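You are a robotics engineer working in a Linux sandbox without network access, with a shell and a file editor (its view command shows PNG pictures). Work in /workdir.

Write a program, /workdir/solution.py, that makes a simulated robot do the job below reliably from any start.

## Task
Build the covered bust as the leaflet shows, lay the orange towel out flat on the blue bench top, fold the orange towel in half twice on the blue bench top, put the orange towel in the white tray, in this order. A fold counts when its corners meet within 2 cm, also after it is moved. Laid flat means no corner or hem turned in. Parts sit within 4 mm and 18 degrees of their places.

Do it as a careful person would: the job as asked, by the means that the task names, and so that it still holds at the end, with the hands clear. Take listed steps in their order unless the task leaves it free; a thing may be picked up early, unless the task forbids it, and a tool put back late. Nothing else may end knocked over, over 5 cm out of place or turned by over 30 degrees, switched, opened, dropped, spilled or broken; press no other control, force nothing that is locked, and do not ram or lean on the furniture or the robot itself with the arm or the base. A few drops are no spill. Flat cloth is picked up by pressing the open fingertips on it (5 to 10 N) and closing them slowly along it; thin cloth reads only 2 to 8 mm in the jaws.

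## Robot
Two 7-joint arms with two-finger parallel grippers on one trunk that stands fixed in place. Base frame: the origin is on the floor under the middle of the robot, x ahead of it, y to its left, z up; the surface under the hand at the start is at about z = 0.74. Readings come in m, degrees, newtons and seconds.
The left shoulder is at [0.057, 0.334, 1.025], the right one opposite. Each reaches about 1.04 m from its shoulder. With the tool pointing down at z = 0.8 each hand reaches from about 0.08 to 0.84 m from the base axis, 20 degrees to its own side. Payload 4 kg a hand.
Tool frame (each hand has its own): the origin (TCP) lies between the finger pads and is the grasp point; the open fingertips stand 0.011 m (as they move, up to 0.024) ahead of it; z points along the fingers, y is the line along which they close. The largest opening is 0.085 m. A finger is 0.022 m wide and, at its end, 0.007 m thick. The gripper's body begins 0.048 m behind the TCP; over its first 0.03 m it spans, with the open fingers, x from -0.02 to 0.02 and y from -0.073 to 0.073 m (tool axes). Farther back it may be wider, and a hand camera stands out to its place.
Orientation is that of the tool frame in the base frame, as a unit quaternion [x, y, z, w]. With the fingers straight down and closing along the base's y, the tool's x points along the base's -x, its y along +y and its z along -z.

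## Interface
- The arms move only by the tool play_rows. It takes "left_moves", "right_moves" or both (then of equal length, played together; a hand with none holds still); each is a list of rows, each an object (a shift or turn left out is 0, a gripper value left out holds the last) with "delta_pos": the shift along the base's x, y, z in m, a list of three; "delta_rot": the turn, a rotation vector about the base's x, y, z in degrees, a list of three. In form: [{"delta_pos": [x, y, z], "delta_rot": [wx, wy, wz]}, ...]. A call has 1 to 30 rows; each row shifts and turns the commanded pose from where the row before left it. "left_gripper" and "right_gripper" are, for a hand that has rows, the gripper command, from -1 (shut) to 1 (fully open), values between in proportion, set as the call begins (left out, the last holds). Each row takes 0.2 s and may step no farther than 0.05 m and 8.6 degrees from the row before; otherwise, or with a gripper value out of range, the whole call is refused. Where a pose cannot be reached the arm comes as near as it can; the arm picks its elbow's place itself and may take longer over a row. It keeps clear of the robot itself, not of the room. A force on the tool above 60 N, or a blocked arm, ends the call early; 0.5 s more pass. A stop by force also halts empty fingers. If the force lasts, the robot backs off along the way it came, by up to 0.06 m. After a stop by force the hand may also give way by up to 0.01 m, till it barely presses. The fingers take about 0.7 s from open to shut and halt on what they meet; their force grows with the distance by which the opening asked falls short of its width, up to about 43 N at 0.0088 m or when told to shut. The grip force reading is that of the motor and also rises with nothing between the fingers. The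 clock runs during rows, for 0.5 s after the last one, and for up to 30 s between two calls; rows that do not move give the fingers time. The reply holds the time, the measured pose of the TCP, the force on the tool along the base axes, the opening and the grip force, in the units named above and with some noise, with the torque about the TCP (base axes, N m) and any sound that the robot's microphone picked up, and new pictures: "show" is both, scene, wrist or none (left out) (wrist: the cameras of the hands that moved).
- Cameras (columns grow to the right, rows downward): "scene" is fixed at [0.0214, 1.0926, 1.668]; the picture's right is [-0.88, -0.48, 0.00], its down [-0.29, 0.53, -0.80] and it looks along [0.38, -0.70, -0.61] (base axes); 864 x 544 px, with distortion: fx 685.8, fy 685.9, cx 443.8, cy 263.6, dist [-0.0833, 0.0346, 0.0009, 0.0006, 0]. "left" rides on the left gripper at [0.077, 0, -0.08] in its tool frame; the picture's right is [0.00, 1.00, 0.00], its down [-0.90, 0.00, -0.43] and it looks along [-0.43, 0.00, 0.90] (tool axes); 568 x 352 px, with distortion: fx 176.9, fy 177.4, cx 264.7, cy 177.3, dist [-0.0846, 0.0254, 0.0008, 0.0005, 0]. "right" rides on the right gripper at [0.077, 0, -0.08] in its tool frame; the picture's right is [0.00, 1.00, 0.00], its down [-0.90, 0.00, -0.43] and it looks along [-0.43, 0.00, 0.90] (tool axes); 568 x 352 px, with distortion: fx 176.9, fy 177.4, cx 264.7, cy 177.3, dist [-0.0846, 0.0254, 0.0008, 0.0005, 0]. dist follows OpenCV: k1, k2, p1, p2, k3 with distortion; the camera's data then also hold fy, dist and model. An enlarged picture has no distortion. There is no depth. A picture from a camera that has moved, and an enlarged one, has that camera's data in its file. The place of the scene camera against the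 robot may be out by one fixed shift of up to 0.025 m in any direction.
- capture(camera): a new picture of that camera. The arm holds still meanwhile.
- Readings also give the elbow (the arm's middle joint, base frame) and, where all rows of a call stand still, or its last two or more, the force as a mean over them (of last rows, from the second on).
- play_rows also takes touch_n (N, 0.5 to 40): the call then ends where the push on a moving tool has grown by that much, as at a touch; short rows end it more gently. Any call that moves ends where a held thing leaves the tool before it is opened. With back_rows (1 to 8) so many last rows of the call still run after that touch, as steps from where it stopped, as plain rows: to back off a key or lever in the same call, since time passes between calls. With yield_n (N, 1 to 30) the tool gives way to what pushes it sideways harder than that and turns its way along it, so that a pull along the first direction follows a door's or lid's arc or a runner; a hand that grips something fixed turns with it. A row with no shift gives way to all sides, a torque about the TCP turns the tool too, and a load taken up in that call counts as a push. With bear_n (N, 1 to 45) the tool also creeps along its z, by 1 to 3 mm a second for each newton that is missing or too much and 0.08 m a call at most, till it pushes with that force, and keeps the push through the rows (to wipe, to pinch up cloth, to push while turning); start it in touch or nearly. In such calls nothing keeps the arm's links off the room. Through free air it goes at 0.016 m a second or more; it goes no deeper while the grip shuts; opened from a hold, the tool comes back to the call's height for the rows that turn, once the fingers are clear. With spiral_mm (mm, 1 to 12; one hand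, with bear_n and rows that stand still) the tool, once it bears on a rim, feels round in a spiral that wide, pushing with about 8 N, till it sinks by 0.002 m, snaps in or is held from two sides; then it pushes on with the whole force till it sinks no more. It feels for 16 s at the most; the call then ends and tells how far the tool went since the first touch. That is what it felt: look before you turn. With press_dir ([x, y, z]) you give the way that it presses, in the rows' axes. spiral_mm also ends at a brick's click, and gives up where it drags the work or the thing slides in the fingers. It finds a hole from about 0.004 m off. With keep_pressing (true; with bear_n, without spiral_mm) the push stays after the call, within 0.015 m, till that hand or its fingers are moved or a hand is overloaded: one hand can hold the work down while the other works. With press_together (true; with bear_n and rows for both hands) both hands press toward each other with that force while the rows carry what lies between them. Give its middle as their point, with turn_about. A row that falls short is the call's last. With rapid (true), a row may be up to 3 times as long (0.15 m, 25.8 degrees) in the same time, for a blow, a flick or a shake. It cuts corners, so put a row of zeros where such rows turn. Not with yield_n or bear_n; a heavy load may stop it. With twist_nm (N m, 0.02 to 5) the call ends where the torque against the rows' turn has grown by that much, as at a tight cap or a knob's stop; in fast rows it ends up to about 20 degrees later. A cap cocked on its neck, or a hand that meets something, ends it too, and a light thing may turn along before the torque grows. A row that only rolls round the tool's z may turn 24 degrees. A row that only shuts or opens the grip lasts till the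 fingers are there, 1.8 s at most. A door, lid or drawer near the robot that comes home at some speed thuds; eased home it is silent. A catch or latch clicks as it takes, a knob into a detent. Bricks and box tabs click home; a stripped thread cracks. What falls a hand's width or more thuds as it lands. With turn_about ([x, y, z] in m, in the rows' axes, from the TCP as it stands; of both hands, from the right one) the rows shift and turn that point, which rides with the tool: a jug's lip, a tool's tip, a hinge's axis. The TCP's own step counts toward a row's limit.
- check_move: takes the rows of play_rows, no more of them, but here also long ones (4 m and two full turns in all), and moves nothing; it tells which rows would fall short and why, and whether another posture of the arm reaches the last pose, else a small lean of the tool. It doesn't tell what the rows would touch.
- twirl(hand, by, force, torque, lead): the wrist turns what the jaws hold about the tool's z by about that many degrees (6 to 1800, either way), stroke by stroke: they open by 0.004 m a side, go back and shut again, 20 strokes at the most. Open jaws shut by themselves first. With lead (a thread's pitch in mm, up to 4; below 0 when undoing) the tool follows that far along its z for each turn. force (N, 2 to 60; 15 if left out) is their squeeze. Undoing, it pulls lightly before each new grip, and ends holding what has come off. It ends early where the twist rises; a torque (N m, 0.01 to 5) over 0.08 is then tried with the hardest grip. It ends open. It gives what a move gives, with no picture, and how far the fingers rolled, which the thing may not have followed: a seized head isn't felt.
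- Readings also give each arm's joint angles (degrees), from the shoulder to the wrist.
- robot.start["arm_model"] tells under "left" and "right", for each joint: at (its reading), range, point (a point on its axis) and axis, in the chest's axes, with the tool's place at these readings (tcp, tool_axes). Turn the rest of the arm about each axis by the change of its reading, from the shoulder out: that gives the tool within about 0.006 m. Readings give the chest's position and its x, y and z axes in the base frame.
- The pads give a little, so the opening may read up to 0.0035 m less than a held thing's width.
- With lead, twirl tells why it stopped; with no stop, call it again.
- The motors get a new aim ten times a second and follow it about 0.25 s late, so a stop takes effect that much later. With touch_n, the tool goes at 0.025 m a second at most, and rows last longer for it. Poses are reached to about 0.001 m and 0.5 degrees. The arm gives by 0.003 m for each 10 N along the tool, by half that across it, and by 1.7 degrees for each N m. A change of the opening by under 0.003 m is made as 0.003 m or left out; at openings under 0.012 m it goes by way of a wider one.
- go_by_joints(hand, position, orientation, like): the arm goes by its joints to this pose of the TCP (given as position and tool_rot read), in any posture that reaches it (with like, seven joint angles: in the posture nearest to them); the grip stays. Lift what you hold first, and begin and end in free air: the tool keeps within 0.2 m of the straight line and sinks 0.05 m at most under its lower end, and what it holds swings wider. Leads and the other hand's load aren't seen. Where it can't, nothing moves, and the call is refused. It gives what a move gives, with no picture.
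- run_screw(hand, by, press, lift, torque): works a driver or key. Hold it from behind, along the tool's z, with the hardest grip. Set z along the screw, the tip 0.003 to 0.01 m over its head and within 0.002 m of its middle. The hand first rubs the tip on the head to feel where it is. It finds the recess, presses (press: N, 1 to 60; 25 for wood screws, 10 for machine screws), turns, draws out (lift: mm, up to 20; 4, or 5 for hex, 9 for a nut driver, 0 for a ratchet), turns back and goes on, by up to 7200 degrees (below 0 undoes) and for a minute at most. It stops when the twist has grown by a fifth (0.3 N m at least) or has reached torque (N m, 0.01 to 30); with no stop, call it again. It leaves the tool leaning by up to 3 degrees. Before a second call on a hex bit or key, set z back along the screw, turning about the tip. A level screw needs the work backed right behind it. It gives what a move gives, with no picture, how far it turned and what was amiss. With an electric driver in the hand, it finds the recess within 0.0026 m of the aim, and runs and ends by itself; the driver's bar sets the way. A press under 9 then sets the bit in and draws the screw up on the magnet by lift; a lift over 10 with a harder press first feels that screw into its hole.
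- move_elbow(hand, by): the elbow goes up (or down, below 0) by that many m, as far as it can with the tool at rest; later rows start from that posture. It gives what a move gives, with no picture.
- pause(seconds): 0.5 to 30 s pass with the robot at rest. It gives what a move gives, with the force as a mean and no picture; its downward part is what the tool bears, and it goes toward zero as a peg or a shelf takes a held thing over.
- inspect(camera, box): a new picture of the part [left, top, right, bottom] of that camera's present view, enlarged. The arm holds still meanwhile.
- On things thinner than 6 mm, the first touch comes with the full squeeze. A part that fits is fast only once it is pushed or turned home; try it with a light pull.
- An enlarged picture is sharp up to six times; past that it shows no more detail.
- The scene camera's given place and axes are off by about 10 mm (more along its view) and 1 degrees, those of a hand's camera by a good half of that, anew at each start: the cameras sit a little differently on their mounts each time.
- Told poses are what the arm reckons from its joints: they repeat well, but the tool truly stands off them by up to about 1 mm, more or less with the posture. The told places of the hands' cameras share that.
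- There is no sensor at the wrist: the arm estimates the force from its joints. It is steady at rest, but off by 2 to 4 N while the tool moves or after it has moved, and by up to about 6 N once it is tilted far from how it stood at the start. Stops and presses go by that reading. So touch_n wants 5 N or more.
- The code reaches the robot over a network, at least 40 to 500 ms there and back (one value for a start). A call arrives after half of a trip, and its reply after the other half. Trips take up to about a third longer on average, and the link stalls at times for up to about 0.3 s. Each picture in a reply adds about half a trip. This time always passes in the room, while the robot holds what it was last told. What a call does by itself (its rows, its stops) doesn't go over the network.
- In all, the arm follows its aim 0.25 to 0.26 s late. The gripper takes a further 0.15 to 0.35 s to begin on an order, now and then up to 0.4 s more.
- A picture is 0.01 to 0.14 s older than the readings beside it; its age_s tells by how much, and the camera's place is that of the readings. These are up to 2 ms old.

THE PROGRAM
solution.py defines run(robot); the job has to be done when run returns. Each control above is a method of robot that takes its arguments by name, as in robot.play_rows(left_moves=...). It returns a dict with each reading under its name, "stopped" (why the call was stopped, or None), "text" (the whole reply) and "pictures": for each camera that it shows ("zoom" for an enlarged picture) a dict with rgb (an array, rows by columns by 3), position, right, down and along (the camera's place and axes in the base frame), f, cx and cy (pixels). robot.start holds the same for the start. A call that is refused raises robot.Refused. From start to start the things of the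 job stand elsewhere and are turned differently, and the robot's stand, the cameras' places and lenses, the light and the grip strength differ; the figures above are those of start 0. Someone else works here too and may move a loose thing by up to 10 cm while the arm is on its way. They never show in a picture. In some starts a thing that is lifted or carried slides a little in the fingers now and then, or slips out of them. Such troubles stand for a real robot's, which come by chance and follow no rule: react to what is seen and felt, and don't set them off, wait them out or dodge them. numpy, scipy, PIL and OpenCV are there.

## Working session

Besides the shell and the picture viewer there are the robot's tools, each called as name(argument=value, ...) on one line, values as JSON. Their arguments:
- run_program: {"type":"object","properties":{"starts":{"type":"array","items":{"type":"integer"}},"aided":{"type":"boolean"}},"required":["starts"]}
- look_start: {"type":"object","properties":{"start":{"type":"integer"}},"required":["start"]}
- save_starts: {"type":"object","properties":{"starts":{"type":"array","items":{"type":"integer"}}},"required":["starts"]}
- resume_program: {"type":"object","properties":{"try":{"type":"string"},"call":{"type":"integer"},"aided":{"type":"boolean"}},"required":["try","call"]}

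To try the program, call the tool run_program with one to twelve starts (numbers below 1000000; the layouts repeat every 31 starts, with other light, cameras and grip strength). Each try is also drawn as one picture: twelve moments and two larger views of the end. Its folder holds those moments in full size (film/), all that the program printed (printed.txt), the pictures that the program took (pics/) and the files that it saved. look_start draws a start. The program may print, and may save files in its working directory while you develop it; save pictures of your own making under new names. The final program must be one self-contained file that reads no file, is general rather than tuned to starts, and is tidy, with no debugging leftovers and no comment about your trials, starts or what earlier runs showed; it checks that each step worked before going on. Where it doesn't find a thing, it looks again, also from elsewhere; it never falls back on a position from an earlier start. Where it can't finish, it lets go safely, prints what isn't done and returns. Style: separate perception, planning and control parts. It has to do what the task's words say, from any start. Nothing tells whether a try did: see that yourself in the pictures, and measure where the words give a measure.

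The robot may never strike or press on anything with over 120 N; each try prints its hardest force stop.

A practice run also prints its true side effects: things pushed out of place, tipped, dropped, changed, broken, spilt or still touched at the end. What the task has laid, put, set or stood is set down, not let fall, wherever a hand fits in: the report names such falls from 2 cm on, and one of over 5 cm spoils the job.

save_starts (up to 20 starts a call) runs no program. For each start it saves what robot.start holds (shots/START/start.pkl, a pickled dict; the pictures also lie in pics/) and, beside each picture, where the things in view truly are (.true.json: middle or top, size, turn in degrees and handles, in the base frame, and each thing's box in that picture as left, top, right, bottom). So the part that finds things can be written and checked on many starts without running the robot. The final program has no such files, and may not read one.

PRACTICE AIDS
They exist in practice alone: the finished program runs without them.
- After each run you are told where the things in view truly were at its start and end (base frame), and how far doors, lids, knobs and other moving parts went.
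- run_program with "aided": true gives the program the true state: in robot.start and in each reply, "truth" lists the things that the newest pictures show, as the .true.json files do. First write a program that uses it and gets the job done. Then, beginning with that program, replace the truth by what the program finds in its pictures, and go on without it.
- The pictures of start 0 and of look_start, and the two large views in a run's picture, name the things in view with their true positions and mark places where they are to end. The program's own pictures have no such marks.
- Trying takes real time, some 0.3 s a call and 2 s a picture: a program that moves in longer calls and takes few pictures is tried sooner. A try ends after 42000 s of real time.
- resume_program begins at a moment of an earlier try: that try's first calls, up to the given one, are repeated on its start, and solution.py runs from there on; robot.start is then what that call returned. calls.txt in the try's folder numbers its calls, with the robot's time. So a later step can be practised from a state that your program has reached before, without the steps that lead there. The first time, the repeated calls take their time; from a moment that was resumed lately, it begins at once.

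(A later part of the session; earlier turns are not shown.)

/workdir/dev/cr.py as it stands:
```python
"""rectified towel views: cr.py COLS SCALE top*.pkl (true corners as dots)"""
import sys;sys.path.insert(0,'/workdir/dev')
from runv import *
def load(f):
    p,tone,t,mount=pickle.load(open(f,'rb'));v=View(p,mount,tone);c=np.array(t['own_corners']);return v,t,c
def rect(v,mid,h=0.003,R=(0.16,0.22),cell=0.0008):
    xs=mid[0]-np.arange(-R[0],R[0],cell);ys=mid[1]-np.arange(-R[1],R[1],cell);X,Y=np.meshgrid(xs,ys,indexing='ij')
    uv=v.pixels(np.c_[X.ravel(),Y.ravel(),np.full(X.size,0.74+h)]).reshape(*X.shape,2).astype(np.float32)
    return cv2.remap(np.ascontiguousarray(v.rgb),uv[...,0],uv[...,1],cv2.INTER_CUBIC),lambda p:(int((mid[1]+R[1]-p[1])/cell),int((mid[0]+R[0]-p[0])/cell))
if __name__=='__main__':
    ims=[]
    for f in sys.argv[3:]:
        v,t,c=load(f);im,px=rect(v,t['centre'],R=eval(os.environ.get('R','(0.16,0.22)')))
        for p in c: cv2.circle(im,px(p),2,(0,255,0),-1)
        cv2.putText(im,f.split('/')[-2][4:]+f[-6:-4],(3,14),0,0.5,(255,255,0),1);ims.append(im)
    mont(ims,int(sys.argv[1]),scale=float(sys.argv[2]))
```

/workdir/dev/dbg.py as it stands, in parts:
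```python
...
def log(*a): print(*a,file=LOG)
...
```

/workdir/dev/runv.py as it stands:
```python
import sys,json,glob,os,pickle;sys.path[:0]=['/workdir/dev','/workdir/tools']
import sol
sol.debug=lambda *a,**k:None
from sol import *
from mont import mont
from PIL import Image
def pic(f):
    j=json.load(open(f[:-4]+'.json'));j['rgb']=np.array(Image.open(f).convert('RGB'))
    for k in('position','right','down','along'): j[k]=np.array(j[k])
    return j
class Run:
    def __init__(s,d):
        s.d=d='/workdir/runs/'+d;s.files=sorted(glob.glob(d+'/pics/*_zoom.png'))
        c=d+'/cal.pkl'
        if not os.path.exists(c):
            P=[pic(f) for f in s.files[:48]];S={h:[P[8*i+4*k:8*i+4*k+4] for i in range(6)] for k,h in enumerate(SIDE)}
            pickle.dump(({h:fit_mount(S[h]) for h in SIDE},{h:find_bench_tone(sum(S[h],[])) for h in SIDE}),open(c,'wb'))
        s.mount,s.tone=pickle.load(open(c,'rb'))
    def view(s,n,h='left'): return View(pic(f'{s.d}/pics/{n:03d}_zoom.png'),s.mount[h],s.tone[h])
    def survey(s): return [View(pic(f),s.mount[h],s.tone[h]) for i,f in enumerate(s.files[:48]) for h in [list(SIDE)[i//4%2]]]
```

```bash
cd /workdir && cat src/20_things.py src/25_bench.py; cat tools/brief.py
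```

```text
# ======================================================================================
# Perception: the bust's parts, the stand and the cover
# ======================================================================================
# A pose is [x, y, yaw]. A part's own frame has its origin at the hole in its foot and x toward the nose.


def placed(points, pose, level=0.0):
    """Points of a thing's own frame, with the thing at that pose and so high over the bench."""
    return turned(points, pose[2]) + at_height(pose, level)


class Hulls:
    """A solid made of convex pieces, each given by its corners."""

    def __init__(self, *pieces):
        self.balls = np.c_[np.vstack(pieces), np.zeros(sum(map(len, pieces)))]
        self.cuts = np.cumsum([len(piece) for piece in pieces])[:-1]

    def gaps(self, view, pixels, centres):
        """How far the pixels' rays pass outside the solid whose corners stand at these centres."""
        gaps = []
        for piece in np.split(view.project(centres), self.cuts):
            corners = piece[cv2.convexHull(piece.astype(np.float32), returnPoints=False)[:, 0]]
            edges = np.roll(corners, -1, axis=0) - corners
            normals = edges[:, ::-1] * [1, -1] / np.linalg.norm(edges, axis=1, keepdims=True)
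            gaps.append((pixels @ normals.T - (corners * normals).sum(axis=1)).max(axis=1))
        return np.min(gaps, axis=0) * view.pixel_size(centres.mean(axis=0))

    def surface(self):
        shares = np.array([(a, b, 20 - a - b) for a in range(21) for b in range(21 - a)]) / 20
        points = np.vstack([shares @ piece[face] for piece in np.split(self.balls[:, :3], self.cuts)
                            for face in ConvexHull(piece).simplices])
        return points[np.unique(np.round(points / 0.0025), axis=0, return_index=True)[1]]


class Balls:
    """A solid made of overlapping balls, given as x, y, z and radius in millimetres."""

    def __init__(self, balls):
        self.balls = np.array(balls) / 1000

    def gaps(self, view, pixels, centres):
        """How far the pixels' rays pass outside the solid whose balls stand at these centres."""
        offsets = centres - view.origin
        across = (offsets ** 2).sum(axis=1) - (view.rays(pixels) @ offsets.T) ** 2
        return (np.sqrt(np.maximum(across, 0)) - self.balls[:, 3]).min(axis=1)

    def surface(self):
        ways = Rotation.random(150, random_state=0).apply(UP)
        points = (self.balls[:, None, :3] + self.balls[:, None, 3:] * ways).reshape(-1, 3)
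        depth = (self.balls[:, 3] - np.linalg.norm(points[:, None] - self.balls[:, :3], axis=2)).max(axis=1)
        return np.maximum(points[depth < 0.0003], [-1, -1, 0])


def block(half, low, high):
    return [[x, y, z] for x in (-half, half) for y in (-half, half) for z in (low, high)]


def rings(*sizes):
    """Corners of a round solid with these (radius, height) pairs."""
    return np.array([[*(radius * direction(angle)), height] for radius, height in sizes for angle in range(0, 360, 10)])


def mirrored(height, half):
    """Corners of a level section that is alike on both sides, from those of one side in millimetres."""
    return [[x / 1000, side * y / 1000, height] for x, y in half for side in (1, -1)]


# height: of the face that the next thing sits on; period: the turn after which it looks the same (0: any)
Thing = namedtuple("Thing", "name material backdrop solid height period tolerance")
STAND = Thing("stand", "black", "clear", Hulls(rings((0.0668, 0), (0.0668, 0.013))), 0.020, 0, 0.003)
COVER = Thing("cover", "tint", "bench", Hulls(rings((0.059, 0), (0.0625, 0.148))), 0.15, 0, 0.003)
PLINTH = Thing("plinth", "wood", "clear", Hulls(block(0.023, 0, 0.022), block(0.003, 0.022, 0.042)), 0.022, 90, 0.0015)
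NECK = Thing("neck", "stone", "clear", Hulls(
    np.vstack([mirrored(0, [(24.7, 0), (20.1, 9.3), (14.3, 17.8), (-6.2, 17.7), (-17.8, 12.6), (-18.7, 0)]),
               mirrored(0.024, [(23.0, 9.3), (7.0, 18.4), (-12.0, 11.0)]),
               mirrored(0.048, [(32.6, 0), (26.4, 8.3), (20.0, 13.8), (12.0, 16.2), (4.0, 14.0), (-4.4, 9.5)])]),
    np.add(block(0.003, 0.048, 0.064), [0.0137, 0, 0])), 0.048, 360, 0.0016)
HEAD = Thing("head", "stone", "clear", Balls([
    [0.6, -2.5, 17.1, 16.4], [8.6, 0.5, 12.8, 18.6], [44.1, 0.1, 11.1, 10.3], [-2.9, -12.0, 39.3, 7.8],
    [-3.8, 11.2, 47.2, 6.7], [30.4, 0.1, 12.3, 12.0], [-4.9, -11.2, 53.4, 5.1], [-2.4, 11.5, 36.0, 8.0],
    [-0.4, 2.9, 14.9, 15.7], [-5.7, 11.3, 59.0, 4.1], [14.4, -0.6, 18.3, 16.1], [-2.1, -11.3, 31.9, 8.4],
    [-0.9, -0.1, 13.8, 17.9], [53.4, 0.1, 15.8, 5.0], [5.2, 12.2, 6.8, 8.0], [5.7, -10.7, 8.2, 9.3],
    [4.3, -0.8, 30.5, 6.7], [38.5, -1.0, 9.0, 10.0], [39.2, 0.1, 13.0, 10.0], [-2.5, 12.1, 29.0, 7.9],
    [-5.5, -11.5, 60.6, 2.7], [-4.0, -12.0, 46.8, 6.6], [14.6, -7.4, 8.3, 9.6], [-1.3, -0.1, 11.7, 17.5],
    [-5.0, 3.1, 3.0, 9.9], [23.6, -0.2, 14.1, 12.9]]), 0.065, 360, 0.0013)
PARTS = (PLINTH, NECK, HEAD)


def mask_of(view, thing, least=5):
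    mask = view.shows(thing.material, least)
    if thing.name in ("plinth", "neck"):
        mask = mask | view.shows("brass", 3)
    return cv2.morphologyEx(mask, cv2.MORPH_CLOSE, disc(5))


def contours_of(mask):
    return cv2.findContours(mask, cv2.RETR_EXTERNAL, cv2.CHAIN_APPROX_NONE)[0]


def outlines(view, thing, share=0.3):
    """For each patch of the thing's material: its contour, and the part of it that borders on the bench."""
    by_bench = cv2.dilate(view.shows(thing.backdrop), disc(11))
    by_bench[[0, -1]] = by_bench[:, [0, -1]] = 0
    for contour in contours_of(mask_of(view, thing)):
        free = by_bench[contour[:, 0, 1], contour[:, 0, 0]] > 0
        if free.sum() > 60 and free.mean() > share:
            yield contour, contour[free, 0][::1 + free.sum() // 150].astype(float)


def fit_pose(view, pixels, thing, guess, level):
    """The pose near the guess at which the thing's outline passes through the pixels, and how far off it is."""
    def gaps(pose):
        return thing.solid.gaps(view, pixels, placed(thing.solid.balls[:, :3], pose, level))

    scale = np.array([0.001, 0.001, 3.0 if thing.period else 0.0])
    fit = least_squares(lambda step: gaps(guess + step * scale) / 0.001, np.zeros(3), loss="soft_l1", max_nfev=25)
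    return guess + fit.x * scale, float(np.percentile(np.abs(fit.fun), 75)) * 0.001


def silhouette(view, thing, pose, level=0.0, margin=0.0):
    """Mask, at a third of the view's size, of where the thing would show, less that margin."""
    rows, columns = np.mgrid[:view.rgb.shape[0]:3, :view.rgb.shape[1]:3]
    pixels = np.c_[columns.ravel(), rows.ravel()].astype(float)
    return thing.solid.gaps(view, pixels, placed(thing.solid.balls[:, :3], pose, level)).reshape(rows.shape) < -margin


def gone(view, thing, pose, level=0.0):
    """Whether bare bench shows where the thing should be."""
    inside = silhouette(view, thing, pose, level, 0.003)
    bare = view.shows("bench", 9)[::3, ::3] & (view.tone[::3, ::3, 2] > -0.6)
    debug(f'bare {thing.name} {(bare & inside).sum() / max(inside.sum(), 1):.2f}')
    return (bare & inside).sum() > 0.2 * inside.sum()


def sightings(view, thing, level):
    """Each pose at which the view shows the thing standing upright, with a weight for how well."""
    middle = thing.solid.balls[:, :3].mean(axis=0)
    breadth = np.ptp(thing.solid.balls[:, 1]) + 2 * np.median(thing.solid.balls[:, 3])
    for contour, pixels in outlines(view, thing):
        spot = view.on_level(contour[:, 0].mean(axis=0), level + middle[2])
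        size = np.sqrt(cv2.contourArea(contour)) * view.pixel_size(at_height(spot, level + middle[2]))
        if not 0.5 < size / breadth < 2.5:
            continue
        guesses = [np.r_[spot - turned(middle, yaw)[:2], yaw] for yaw in range(0, max(thing.period, 1), 45)]
        pose, misfit = min((fit_pose(view, pixels, thing, guess, level) for guess in guesses), key=lambda fit: fit[1])
        inside = silhouette(view, thing, pose, level)
        patch = cv2.fillPoly(np.zeros(view.rgb.shape[:2], np.uint8), [contour if thing.period else cv2.convexHull(contour)], 1)
        overlap = (inside & patch[::3, ::3]).sum() / max((inside | patch[::3, ::3]).sum(), 1)
        if misfit < thing.tolerance and overlap > 0.72:
            yield pose, overlap ** 4 * len(pixels) / len(contour) ** 0.5 / (misfit + 0.0003)


def find(views, thing, level=0.0, taken=()):
    """The pose of the upright thing that the views best agree on, or None. Other things stand at the taken poses."""
    seen = [(pose, weight) for view in views for pose, weight in sightings(view, thing, level)
            if all(np.linalg.norm(pose[:2] - other[:2]) > 0.03 for other in taken)]
    if not seen:
        return None
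    poses, weights = np.array([pose for pose, _ in seen]), np.array([weight for _, weight in seen])
    close = np.linalg.norm(poses[:, None, :2] - poses[None, :, :2], axis=2) < 0.015
    return poses[np.argmax(close @ weights + weights)]


def find_fallen(views, thing, spot):
    """Rotation and shift of a part that lies about there in any way, from views of several sides; or None."""
    balls, sights, rays = thing.solid.balls, [], []
    for view in views:
        aim = tuple(view.project(at_height(spot, 0.02)))
        contour = max(contours_of(mask_of(view, thing, 11)), key=lambda c: cv2.pointPolygonTest(c, aim, True), default=None)
        if contour is not None and 0.025 < np.sqrt(cv2.contourArea(contour)) * view.pixel_size(at_height(spot, 0)) < 0.075:
            sights.append((view, contour[::1 + len(contour) // 60, 0].astype(float)))
            rays.append(view.rays(contour[:, 0].mean(axis=0)))
    if len(sights) < 3:
        return None
    across = [np.eye(3) - np.outer(ray, ray) for ray in rays]
    centre = np.linalg.solve(sum(across), sum(a @ view.origin for a, (view, _) in zip(across, sights)))
    middle = np.median(thing.solid.surface(), axis=0)

    def gaps(state):
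        centres = Rotation.from_rotvec(state[:3]).apply(balls[:, :3] - middle) + centre + 0.03 * state[3:]
        return np.concatenate([thing.solid.gaps(view, pixels, centres) for view, pixels in sights]) / 0.001

    guesses = np.c_[Rotation.random(700, random_state=0).as_rotvec(), np.zeros((700, 3))]
    guesses = sorted(guesses, key=lambda guess: np.abs(gaps(guess)).mean())[:20]
    fit = min((least_squares(gaps, guess, loss="soft_l1", max_nfev=25) for guess in guesses), key=lambda fit: fit.cost)
    if np.percentile(np.abs(fit.fun), 75) * 0.001 > 1.3 * thing.tolerance:
        return None
    rotation = Rotation.from_rotvec(fit.x[:3])
    return rotation, centre + 0.03 * fit.x[3:] - rotation.apply(middle)


def nose_heading(view, stand):
    """The heading of the stand's lettering, which runs from near its middle toward the nose; None if hidden."""
    parts = cv2.dilate(view.shows("stone", 11) | view.shows("wood", 11), disc(9))
    spots = view.on_level(np.argwhere((view.tone[..., 2] > 0.55) & (parts == 0))[:, ::-1], STAND.height) - stand[:2]
    spots = spots[np.abs(np.linalg.norm(spots, axis=1) - 0.036) < 0.02]
    if len(spots) < 30:
        return None
    spots = spots[np.linalg.norm(spots - np.median(spots, axis=0), axis=1) < 0.026]
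    spread, axes = np.linalg.eigh(np.cov(spots.T))
    if not (spread[0] < 0.004 ** 2 and spread[1] > 0.008 ** 2):
        return None
    return heading(axes[:, 1] * np.sign(axes[:, 1] @ spots.mean(axis=0)))


def find_peg(view, near, height):
    """The middle of the brass peg's top that stands about there and so high, or None."""
    pixels = np.argwhere(view.shows("brass", 3))[:, ::-1]
    spots = view.on_level(pixels, height)
    close = np.linalg.norm(spots - near[:2], axis=1) < 0.009
    if close.sum() < 20:
        return None
    light = view.tone[pixels[close, 1], pixels[close, 0], 2]
    return spots[close][light > np.percentile(light, 90) - 0.35].mean(axis=0)


# ======================================================================================
# Perception: the plan of the bench
# ======================================================================================

TRAY_HALF = np.array([0.133, 0.108])  # of its floor


class Grid:
    """A raster over the bench; rows run along x and columns along y."""

    def __init__(self, low, high, cell):
        self.low, self.cell = np.array(low, float), cell
        self.shape = tuple(np.round((np.array(high) - self.low) / cell).astype(int))

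    def spots(self, mask):
        return self.low + np.argwhere(mask) * self.cell

    def outline(self, contour):
        return self.low + contour.reshape(-1, 2)[:, ::-1] * self.cell

    def sample(self, image, spots):
        cells = np.clip(np.round((np.asarray(spots) - self.low) / self.cell).astype(int), 0, np.array(self.shape) - 1)
        return image[cells[..., 0], cells[..., 1]]

    def disc(self, width):
        return disc(int(width / self.cell) | 1)

    def draw(self, view, image, height=0.0):
        """What the view's image shows on the level so high over the bench."""
        basis = np.c_[[0, self.cell, 0], [self.cell, 0, 0], at_height(self.low, height) - view.origin]
        matrix = np.array([[view.f, 0, view.middle[0]], [0, view.f, view.middle[1]], [0, 0, 1]]) @ view.axes.T @ basis
        drawn = cv2.warpPerspective(image, matrix, self.shape[::-1], flags=cv2.WARP_INVERSE_MAP | cv2.INTER_NEAREST)
        rows, columns = np.ogrid[:self.shape[0], :self.shape[1]]
        drawn[matrix[2, 0] * columns + matrix[2, 1] * rows + matrix[2, 2] < 0.02] = 0
        return drawn

    def share(self, views, material, height=0.0):
        """For each cell, the share of the views that take it in and show that material there."""
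        seen = sum(self.draw(view, np.ones(view.rgb.shape[:2], np.uint8), height) for view in views)
        return sum(self.draw(view, view.shows(material), height) for view in views) / np.maximum(seen, 1)


class BenchPlan:
    """Where the bench top, the tray, the leaflet and the towel are."""

    def __init__(self, views):
        self.views = views
        self.grid = grid = Grid((0.15, -0.95), (1.25, 0.95), 0.005)
        bare = cv2.morphologyEx((grid.share(views, "clear") > 0.15).astype(np.uint8), cv2.MORPH_OPEN, disc(5))
        if not bare.any():
            raise Trouble("the bench top was not found")
        self.top = cv2.fillPoly(np.zeros_like(bare), [cv2.convexHull(max(contours_of(bare), key=cv2.contourArea))], 1)
        self.towel = self.top & (grid.share(views, "orange", 0.01) > 0.5)
        self.tray, self.in_tray = None, np.zeros_like(bare)
        self.find_tray(views)
        covered = self.top & (1 - bare) & (grid.share(views, "white", 0.015) > 0.3)
        covered = cv2.morphologyEx(covered, cv2.MORPH_CLOSE, grid.disc(0.02))
        self.leaflet = np.zeros_like(bare)
        for contour in contours_of(cv2.morphologyEx(covered & (1 - self.in_tray), cv2.MORPH_OPEN, grid.disc(0.015))):
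            if cv2.contourArea(contour) * grid.cell ** 2 > 0.008:
                cv2.fillPoly(self.leaflet, [contour], 1)

    def find_tray(self, views, height=0.015):
        """Take the tray's pose, with x along its long side, from these views. False if they do not show it."""
        grid = self.grid
        pale = grid.share(views, "white", height) + grid.share(views, "stone", height) > 0.6
        solid = cv2.morphologyEx(self.top & pale & (grid.share(views, "clear") < 0.15), cv2.MORPH_CLOSE, grid.disc(0.01))
        solid = cv2.morphologyEx(cv2.drawContours(solid, contours_of(solid), -1, 1, cv2.FILLED), cv2.MORPH_OPEN, grid.disc(0.08))
        for contour in contours_of(solid):
            middle, sides, angle = cv2.minAreaRect(grid.outline(contour).astype(np.float32))
            if np.abs(np.sort(sides) - [0.23, 0.28]).max() < 0.04 and cv2.contourArea(contour) * grid.cell ** 2 > 0.05:
                self.tray = np.r_[middle, wrap(angle + 90 * (sides[0] < sides[1]), 180)]
                self.in_tray = cv2.dilate(cv2.fillPoly(np.zeros_like(solid), [contour], 1), grid.disc(0.03))
                return True
        return False

    def columns(self):
        """The leaflet and the tray's rim as obstacles. The leaflet leans back from its foot."""
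        rim = [self.grid.outline(contour[::4]) for contour in contours_of(self.leaflet)]
        columns = [[*spot, 0.012, BENCH_Z + 0.27] for spots in rim for spot in spots]
        if self.tray is not None:
            corners = placed(np.array([[1, 1, 0], [-1, 1, 0], [-1, -1, 0], [1, -1, 0]]) * np.r_[TRAY_HALF + 0.004, 0], self.tray)
            spots = np.linspace(corners, np.roll(corners, 1, axis=0), 20, endpoint=False).reshape(-1, 3)
            columns += [[*spot[:2], 0.005, BENCH_Z + 0.03] for spot in spots]
        return np.reshape(columns, (-1, 4))

    def tray_holds(self, spots):
        return self.tray is not None and bool((np.abs(turned(spots - self.tray[:2], -self.tray[2])) < TRAY_HALF + 0.006).all())

    def room(self, spots):
        """How far the spots are from the bench's edge and from the towel."""
        free = self.top & (1 - self.towel)
        return self.grid.sample(cv2.distanceTransform(free, cv2.DIST_L2, 5), spots) * self.grid.cell

    def patches(self, material):
        """The middles of the small patches of that material on the bench."""
        mask = cv2.erode(self.top, disc(5)) & (self.grid.share(self.views, material, 0.015) > 0.5)
        mask &= 1 - (self.in_tray | cv2.dilate(self.leaflet, disc(3)))
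        return [self.grid.outline(contour).mean(axis=0) for contour in contours_of(cv2.morphologyEx(mask, cv2.MORPH_OPEN, disc(3)))
                if 0.0003 < cv2.contourArea(contour) * self.grid.cell ** 2 < 0.005]


"""one-line story of the towel part: brief.py RUN starts..."""
import sys,re
for s in sys.argv[2:]:
    o=[];L=open(f'/workdir/runs/{sys.argv[1]}_start{s}/log.txt').read()
    for l in L.split('BUST DONE')[-1].split('\n'):
        l=l.split('| w')[0]
        if m:=re.search(r'VIEW(\d+).* open ([\d.]+) top \d+( SPREAD \d+| PAIRS \d+)?.*misfit (\w+)',l):
            a=float(m[2]);o.append(f"{m[1]}:{a*100:.0f}"+(f"/{m[4]}" if a>0.88 or m[3] else '')+(m[3][1]+m[3].split()[1] if m[3] else '')+('cut' if 'whole False' in l else ''))
        elif 'trailed' in l: o.append('T'+('' if 'True' in l else '!'))
        elif m:=re.search(r'laid inward \[\s*(\S+)\s+(\S+?)\s*\] outward \((\S+), (\S+)\) (\w+)',l):
            d=float(m[1])*float(m[3])+float(m[2])*float(m[4]);o.append(('L' if m[3]=='1' else 'S')+('f' if d>0 else '')+('' if m[5]=='True' else '!'))
        elif m:=re.search(r'dragged from side (\d)',l): o.append('d'+m[1])
        elif m:=re.search(r'ironed (\d)',l): o.append('i'+m[1])
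        elif m:=re.search(r'FOLD (\d)',l): o.append('F'+m[1])
        elif 'pinched' in l and re.search(r'\), (0\.\d|1\.[0-4])\)',l): o.append('miss')
        else:
            for k,v in(('give up','giveup'),('left the tool','SLIP'),('towel moved','moved'),('hover short','hover!'),('not workable','unwork'),('regrasp','stow'),('DONE','DONE'),('did not','FAIL'),('STOP','STOP')):
                if k in l: o.append(v);break
    print(f's{s}:',' '.join(o))
```

```bash
cd /workdir && sed -i 's/v.pixels(/v.project(/' dev/cr.py && python3 tools/lay.py 057 | cut -c1-220 && python3 dev/cr.py 2 1.2 runs/057_start13/top10.pkl runs/057_start16/top15.pkl runs/057_start8/top26.pkl runs/057_start13/top14.pkl
```

```text
057_start0 #368 F1 top-bottom (in,out,up) right [-2. -7.  1.] left [-2.  3.  2.] flat z [ 1. 10.  1.  1.] misfit 7 [134.8 376.  137.7 376. ]
057_start0 #383   F2 S96 L1..4 along [ 15.2 -16.8 -16.8  18.2] side [ 36.5 -13.5 -53.5  30.5] z [0. 0. 0. 0.] misfit 40
057_start0 #603 F1 top-bottom (in,out,up) right [-8. -8.  0.] left [-5.  4.  3.] flat z [1. 7. 1. 1.] misfit 7 [138.6 373.3 136.5 379.1]
057_start0 #618   F2 S18 L1..4 along [10.2 -3.8 -5.8 -0.8] side [ 4.5 -1.5 -4.5  1.5] z [2. 1. 0. 0.] misfit 9
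057_start0 #633   S S26 L1..4 along [17. -7. -8. -2.] side [-1.5 -1.5 -1.5  4.5] z [6. 2. 0. 0.] misfit 8
057_start11 #268 F1 top-bottom (in,out,up) right [-8. -0.  1.] left [ 2. -5. 11.] flat z [ 1.  1.  1. 10.] misfit 5 [135.4 371.3 138.8 378.6]
057_start11 #283   F2 S15 L1..4 along [ 4. -4. -2.  2.] side [ 8.8 -3.2 -2.2 -3.2] z [4. 6. 1. 0.] misfit 11
057_start11 #296   S S24 L1..4 along [-12.5   4.5   3.5   4.5] side [11.2 -5.8 -4.8 -0.8] z [4. 6. 1. 0.] misfit 17
057_start11 #451 F1 top-bottom (in,out,up) right [-4. -6.  4.] left [3. 0. 4.] flat z [ 3. 20.  4.  7.] misfit 7 [135.9 375.5 134.7 371.2]
057_start11 #466   F2 S17 L1..4 along [ 4.8 -4.2 -5.2  4.8] side [ 5.8  1.8 -6.2 -1.2] z [7. 0. 0. 0.] misfit 6
057_start11 #481   S S19 L1..4 along [12.8 -4.2 -4.2 -4.2] side [ 3.5  0.5 -2.5 -1.5] z [8. 3. 2. 0.] misfit 6
057_start13 #269 F1 top-bottom (in,out,up) right [25.  5.  1.] left [-2. -5.  2.] flat z [ 1.  8. 13.  1.] misfit 6 [135.1 377.  136.2 370.9]
057_start13 #285   F2 S33 L1..4 along [-6.2 -6.2 -5.2 17.8] side [-8.8 -0.8 -3.8 13.2] z [3. 1. 0. 0.] misfit 15
057_start13 #341 F1 top-bottom (in,out,up) right [35. 16.  0.] left [ -5. -15.   2.] flat z [1. 1. 1. 1.] misfit 17 [128.2 387.3 150.8 369.3]
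057_start13 #467 F1 top-bottom (in,out,up) right [13. -9. 11.] left [-1.  0.  6.] flat z [10.  7. 13.  5.] misfit 7 [137.2 372.4 131.6 373. ]
057_start13 #483   F2 S17 L1..4 along [ 3.5 -5.5 -6.5  8.5] side [-3.2  1.8 -3.2  4.8] z [14.  3.  2.  0.] misfit 4
057_start13 #498   S S35 L1..4 along [24. -9. -9. -6.] side [-4.2 -3.2 -0.2  7.8] z [14.  5.  4.  0.] misfit 7
057_start14 #267 F1 top-bottom (in,out,up) right [-2. -1.  7.] left [-5. -2.  1.] flat z [ 5. 11. 16.  1.] misfit 4 [135.8 375.  137.4 375. ]
057_start14 #282   F2 S18 L1..4 along [-2.2 -7.2  0.8  8.8] side [ 0.5 -2.5 -2.5  4.5] z [9. 2. 1. 0.] misfit 5
057_start14 #297   S S13 L1..4 along [-2.2 -3.2 -0.2  5.8] side [ 1.5 -0.5 -3.5  2.5] z [10.  3.  2.  0.] misfit 2
057_start15 #200 F1 top-bottom (in,out,up) right [-2. -5.  4.] left [-2.  3.  3.] flat z [2. 1. 3. 1.] misfit 5 [138.7 372.9 135.3 376.4]
057_start15 #215   F2 S16 L1..4 along [ 2.5 -4.5 -3.5  5.5] side [ 4.2  0.2 -7.8  3.2] z [8. 2. 0. 0.] misfit 5
057_start15 #230   S S25 L1..4 along [16. -7. -4. -5.] side [ 5.8 -1.2 -6.2  1.8] z [9. 4. 2. 0.] misfit 6
057_start16 #372 F1 top-bottom (in,out,up) right [-3. -4. 11.] left [-33.   2.   0.] flat z [10.  9. 15.  1.] misfit 12 [131.8 372.  137.7 368.4]
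057_start16 #405 F1 top-bottom (in,out,up) right [-6.  4.  0.] left [-3. -7.  5.] flat z [ 1. 15. 13.  3.] misfit 8 [135.  375.3 135.  376. ]
057_start16 #420   F2 S32 L1..4 along [ 8.8 -6.2 -9.2  6.8] side [ 11.8 -15.2  -3.2   6.8] z [0. 8. 2. 2.] misfit 18
057_start16 #679 F1 top-bottom (in,out,up) right [  0. -11.  11.] left [2. 4. 6.] flat z [12. 15. 24.  2.] misfit 6 [135.6 375.6 136.2 370.3]
057_start16 #685   F2 S380 L1..4 along [-1.5 -1.5  0.5  2.5] side [-180.8 -191.8  184.2  188.2] z [11.  0.  0.  6.] misfit 7
057_start16 #700   F3 S23 L1..4 along [10.5 -6.5 -5.5  1.5] side [ 6.5  1.5 -7.5 -0.5] z [13.  2.  3.  0.] misfit 9
057_start16 #715   S S26 L1..4 along [15.5 -8.5 -6.5 -0.5] side [ 1.5 -0.5 -3.5  2.5] z [16.  6.  4.  0.] misfit 5
057_start17 #300 F1 top-bottom (in,out,up) right [-8. -7.  2.] left [-1.  7.  1.] flat z [ 2.  2. 15.  1.] misfit 5 [137.3 377.7 135.9 373.3]
057_start17 #315   F2 S64 L1..4 along [ 14.2 -14.8 -10.8  11.2] side [ 28.8 -19.2 -30.2  20.8] z [2. 4. 0. 0.] misfit 35
057_start17 #408 F1 top-bottom (in,out,up) right [-14.   9.   2.] left [-5. -7.  0.] flat z [ 4. 18. 16.  1.] misfit 11 [138.9 380.7 130.7 369.2]
057_start17 #440 F1 top-bottom (in,out,up) right [-6. -8. -1.] left [ 0. 10.  1.] flat z [ 1.  1. 17.  1.] misfit 7 [137.3 376.5 131.6 372.8]
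057_start17 #455   F2 S65 L1..4 along [ 19. -15. -11.   7.] side [ 30. -21. -28.  19.] z [0. 3. 0. 0.] misfit 33
057_start17 #535 F1 top-bottom (in,out,up) right [-7. -0.  5.] left [-1. -1.  1.] flat z [ 4. 18. 18.  1.] misfit 11 [135.9 374.8 136.9 373.9]
057_start17 #858 F1 top-bottom (in,out,up) right [ 4. 12.  4.] left [ -9. -11.  -1.] flat z [ 6. 13.  1.  1.] misfit 9 [135.5 382.9 134.7 372.9]
057_start17 #873   F2 S52 L1..4 along [  3.5  12.5 -17.5   1.5] side [ 17.2  17.2 -25.8  -8.8] z [1. 0. 0. 2.] misfit 16
057_start7 #242 F1 top-bottom (in,out,up) right [-2.  5.  2.] left [-4. -8. 10.] flat z [ 1. 18. 14. 10.] misfit 6 [136.5 377.7 138.5 373.5]
057_start7 #258   F2 S38 L1..4 along [  6.8   1.8 -13.2   4.8] side [ -0.5 -20.5   3.5  17.5] z [5. 3. 0. 0.] misfit 19
057_start7 #887 F1 top-bottom (in,out,up) right [-9. 19. 10.] left [-2. -2.  0.] flat z [5. 5. 8. 1.] misfit 8 [135.9 379.  133.8 374.1]
057_start7 #903   F2 S51 L1..4 along [  4.  19. -28.   5.] side [  0. -16.   1.  15.] z [23. 12.  0. 14.] misfit 25
057_start8 #615 F1 top-bottom (in,out,up) right [22. 13.  0.] left [ -3. -13.   3.] flat z [ 1. 18. 16.  1.] misfit 15 [135.5 378.4 135.2 377.3]
057_start8 #722 F1 top-bottom (in,out,up) right [ -2. -10.   1.] left [-3.  1.  9.] flat z [1. 1. 8. 6.] misfit 7 [138.  374.8 134.5 374.2]
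057_start8 #737   F2 S25 L1..4 along [ 8.5 -5.5 -4.5  1.5] side [  9.8   7.8 -11.2  -6.2] z [0. 2. 3. 0.] misfit 16
057_start8 #840 F1 top-bottom (in,out,up) right [ 2. -7.  2.] left [24. -1.  0.] flat z [ 1. 19. 19.  1.] misfit 7 [131.6 374.4 137.  368.8]
057_start8 #855   F2 S74 L1..4 along [ 21. -15. -14.   8.] side [ 41.2 -23.8 -18.8   1.2] z [ 0.  0.  0. 10.] misfit 48
057_start8 #996 F1 top-bottom (in,out,up) right [ 3. -8. 12.] left [-2. -2.  2.] flat z [10. 17.  3.  1.] misfit 6 [138.9 372.3 135.6 375.1]
057_start8 #1011   F2 S18 L1..4 along [ 1.2 -3.8 -3.8  6.2] side [-4.  1. -2.  5.] z [15.  1.  0.  0.] misfit 4
057_start8 #1026   S S18 L1..4 along [ 1.2 -3.8 -2.8  5.2] side [-4.8  1.2 -0.8  4.2] z [15.  1.  0.  0.] misfit 4
F1 21 median [-2. -5.  2. -2. -1.  2.] sd [9.6 8.5 4.  6.2 5.6 3.3]
F2 8 median [ 3.8 -4.4 -4.1  5.1  4.4  0.6 -3.9  2.4  7.5  2.   0.5  0. ] sd [3.7 1.1 2.2 3.2 4.8 3.2 3.  3.9 5.  1.7 1.1 0. ]
ST 8 median [11.6 -5.4 -4.1  0.5  2.5 -0.5 -3.5  2.1  9.5  3.   2.   0. ] sd [10.   3.8  3.4  4.   4.6  2.1  2.2  2.1  4.   1.7  1.3  0. ]
```

View /workdir/view/a.png

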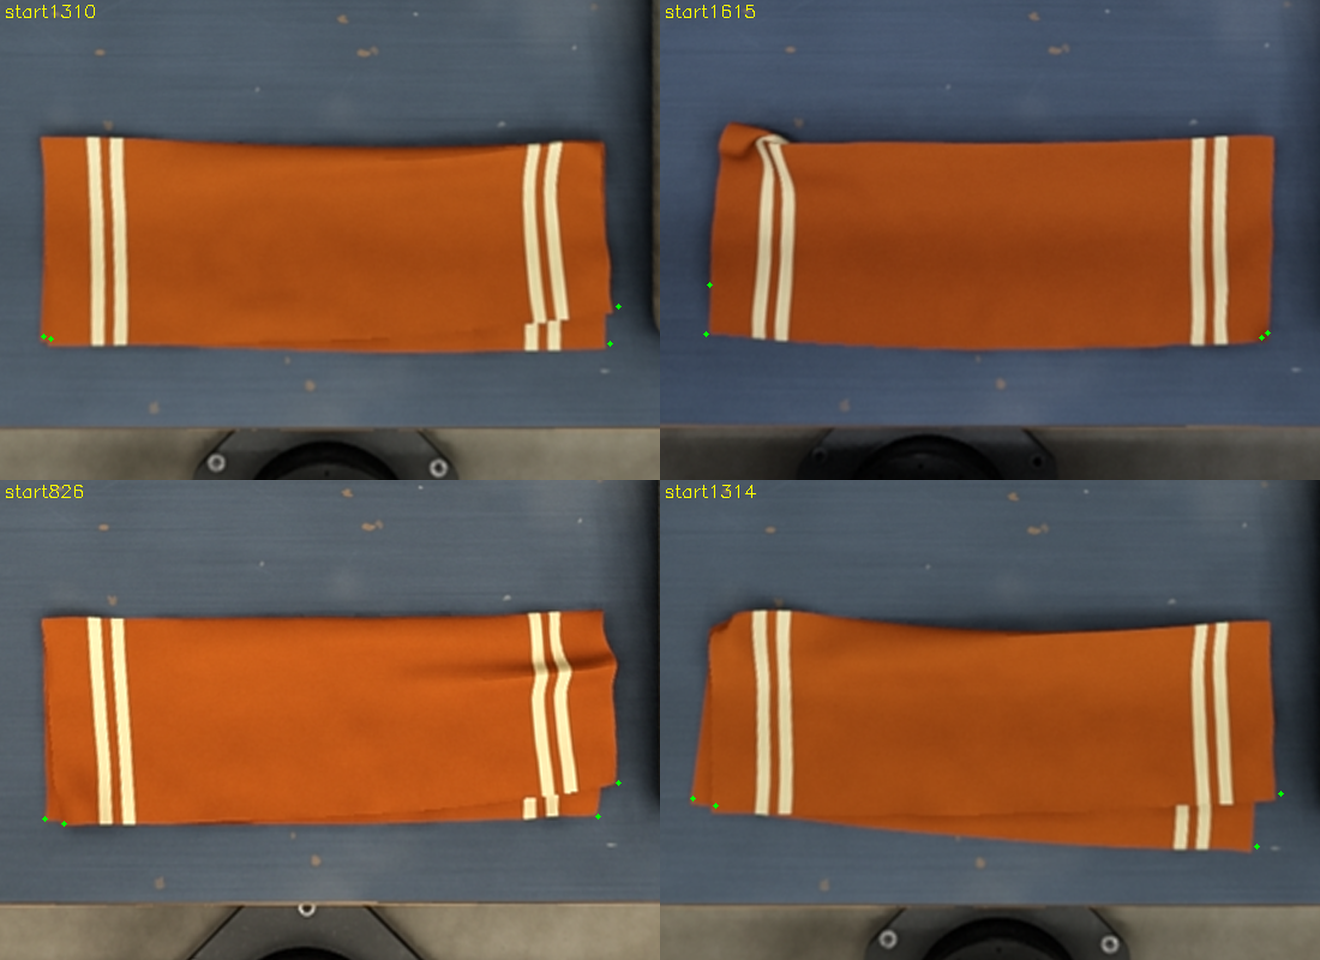

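```bash
cd /workdir && cat > tools/sk.py <<'E'
"""flat skew vs fold-1 shear: sk.py RUN..."""
import sys,re,glob,numpy as np
np.set_printoptions(linewidth=200,precision=0,suppress=True)
for f in sorted(sum((glob.glob(f'/workdir/runs/{r}_*/log.txt') for r in sys.argv[1:]),[])):
    c=None;act=None;s=f.split('/')[-2]
    for l in open(f):
        if m:=re.search(r'FOLD 1',l):
            act='F1';o=np.argsort(c[:,0]);n=o[:2][np.argsort(c[o[:2],1])];fa=o[2:][np.argsort(c[o[2:],1])];ids=[n[0],fa[0],fa[1],n[1]];C=c[ids];v0=vn
        elif act and 'pinched' in l: w=re.findall(r'\), ([\d.]+)\)',l)
        elif m:=re.search(r'#(\d+).*VIEW(\d+) (\[\[.*?\]\]).*misfit (\w+) sides (\[.*\])',l):
            c=np.array(eval(m[3]),float);vn=m[2]
            if act:
                L=c[ids];al=(C[2]+C[3]-C[0]-C[1])[:2];al/=np.linalg.norm(al)
                print(s,v0,'flat skew R,L',np.array([(C[0]-C[1])[:2]@al,(C[3]-C[2])[:2]@al]),'sides',np.linalg.norm((C-np.roll(C,1,0))[:,:2],axis=1),'z',C[:,2],'w',w,'-> along',np.array([(L[0]-L[1])[1],(L[3]-L[2])[1]]),'depth',np.array([(L[0]-L[1])[0],(L[3]-L[2])[0]]))
            act=None
E
python3 tools/sk.py 057 053 052 042
```

```text
057_start0 9 flat skew R,L [1. 8.] sides [371. 269. 364. 273.] z [ 1. 10.  1.  1.] w ['2.6', '2.6'] -> along [7. 3.] depth [-2. -2.]
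057_start0 25 flat skew R,L [6. 3.] sides [368. 273. 371. 279.] z [1. 7. 1. 1.] w ['2.3', '2.6'] -> along [8. 4.] depth [-8. -5.]
057_start11 8 flat skew R,L [-1. -4.] sides [367. 274. 370. 272.] z [ 1.  1.  1. 10.] w ['2.9', '2.4'] -> along [ 0. -5.] depth [-8.  2.]
057_start11 18 flat skew R,L [-6. -3.] sides [370. 261. 367. 274.] z [ 3. 20.  4.  7.] w ['2.9', '2.9'] -> along [6. 0.] depth [-4.  3.]
057_start13 9 flat skew R,L [2. 4.] sides [376. 275. 374. 271.] z [ 1.  8. 13.  1.] w ['2.9', '2.9'] -> along [-5. -5.] depth [25. -2.]
057_start13 13 flat skew R,L [-2. -2.] sides [375. 277. 375. 277.] z [1. 1. 1. 1.] w ['3.2', '2.9'] -> along [-16. -15.] depth [35. -5.]
057_start13 21 flat skew R,L [9. 2.] sides [367. 269. 374. 273.] z [10.  7. 13.  5.] w ['3.2', '2.9'] -> along [9. 0.] depth [13. -1.]
057_start14 9 flat skew R,L [2. 0.] sides [372. 274. 374. 266.] z [ 5. 11. 16.  1.] w ['2.5', '2.9'] -> along [ 1. -2.] depth [-2. -5.]
057_start15 4 flat skew R,L [3. 3.] sides [375. 276. 375. 274.] z [2. 1. 3. 1.] w ['3.0', '3.0'] -> along [5. 3.] depth [-2. -2.]
057_start16 14 flat skew R,L [ 5. 11.] sides [370. 270. 364. 267.] z [10.  9. 15.  1.] w ['2.3', '2.9'] -> along [4. 2.] depth [ -3. -33.]
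057_start16 16 flat skew R,L [-9. -6.] sides [368. 268. 365. 269.] z [ 1. 15. 13.  3.] w ['2.3', '4.3'] -> along [-4. -7.] depth [-6. -3.]
057_start16 33 flat skew R,L [ 6. 19.] sides [369. 270. 356. 268.] z [12. 15. 24.  2.] w ['2.9', '2.3'] -> along [11.  4.] depth [0. 2.]
057_start17 11 flat skew R,L [-0. 11.] sides [377. 270. 366. 269.] z [ 2.  2. 15.  1.] w ['3.2', '4.4'] -> along [7. 7.] depth [-8. -1.]
057_start17 18 flat skew R,L [-6.  3.] sides [376. 271. 367. 269.] z [ 4. 18. 16.  1.] w ['3.2', '1.5'] -> along [-9. -7.] depth [-14.  -5.]
057_start17 20 flat skew R,L [ 4. 12.] sides [375. 272. 366. 263.] z [ 1.  1. 17.  1.] w ['2.7', '3.2'] -> along [ 8. 10.] depth [-6.  0.]
057_start17 27 flat skew R,L [-6. -1.] sides [378. 268. 373. 260.] z [ 4. 18. 18.  1.] w ['3.2', '4.4'] -> along [ 0. -1.] depth [-7. -1.]
057_start17 45 flat skew R,L [-8. -0.] sides [376. 269. 368. 270.] z [ 6. 13.  1.  1.] w ['4.8', '3.2'] -> along [-12. -11.] depth [ 4. -9.]
057_start7 3 flat skew R,L [-10.  -4.] sides [377. 264. 371. 267.] z [ 1. 18. 14. 10.] w ['4.0', '2.9'] -> along [-5. -8.] depth [-2. -4.]
057_start7 52 flat skew R,L [-24.  -2.] sides [373. 259. 351. 268.] z [5. 5. 8. 1.] w ['2.9', '2.9'] -> along [-19.  -2.] depth [-9. -2.]
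057_start8 25 flat skew R,L [-31.  -5.] sides [370. 252. 344. 270.] z [ 1. 18. 16.  1.] w ['2.7', '2.3'] -> along [-13. -13.] depth [22. -3.]
057_start8 33 flat skew R,L [8. 4.] sides [367. 276. 371. 271.] z [1. 1. 8. 6.] w ['2.7', '2.7'] -> along [10.  1.] depth [-2. -3.]
057_start8 39 flat skew R,L [-6. -7.] sides [367. 256. 367. 267.] z [ 1. 19. 19.  1.] w ['4.8', '3.2'] -> along [ 7. -1.] depth [ 2. 24.]
057_start8 49 flat skew R,L [ 0. -3.] sides [367. 258. 370. 273.] z [10. 17.  3.  1.] w ['2.7', '2.7'] -> along [ 8. -2.] depth [ 3. -2.]
```

```bash
cd /workdir && python3 dev/cr.py 3 0.9 runs/057_start8/top25.pkl runs/057_start7/top52.pkl runs/057_start16/top33.pkl runs/057_start8/top39.pkl runs/057_start13/top09.pkl runs/057_start17/top18.pkl; for x in 8:25 7:52 16:33 8:39 13:9 17:18; do grep "VIEW${x#*:} " runs/057_start${x%:*}/log.txt | cut -c1-200; done
```

```text
#601 t1249 VIEW25 [[725, 148, 16], [455, 147, 1], [459, -223, 1], [710, -196, 18]] open 0.98 top 18 area 0.98 whole True misfit 7 sides [272.4 375.7 266.3 367.6]
#873 t1940 VIEW52 [[362, -172, 5], [620, -151, 5], [629, 200, 8], [361, 201, 1]] open 0.99 top 18 area 1.00 whole True misfit 7 sides [275.2 375.  267.9 375. ]
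#665 t1407 VIEW33 [[684, -318, 15], [414, -314, 12], [413, 55, 2], [680, 38, 24]] open 0.98 top 24 area 1.00 whole True misfit 6 sides [274.1 374.3 274.  368.2]
#826 t1761 VIEW39 [[725, 159, 19], [458, 155, 1], [460, -212, 1], [716, -208, 19]] open 0.97 top 19 area 0.99 whole True misfit 7 sides [275.2 370.6 270.1 373.1]
#255 t416 VIEW9 [[390, 214, 1], [661, 217, 13], [672, -157, 8], [397, -162, 1]] open 0.99 top 13 area 0.99 whole True misfit 5 sides [271.7 368.9 273.1 370.5]
#394 t749 VIEW18 [[577, 157, 16], [308, 154, 1], [315, -222, 4], [586, -210, 18]] open 1.0 top 18 area 1.02 whole True misfit 4 sides [277.6 376.9 275.9 372.8]
```

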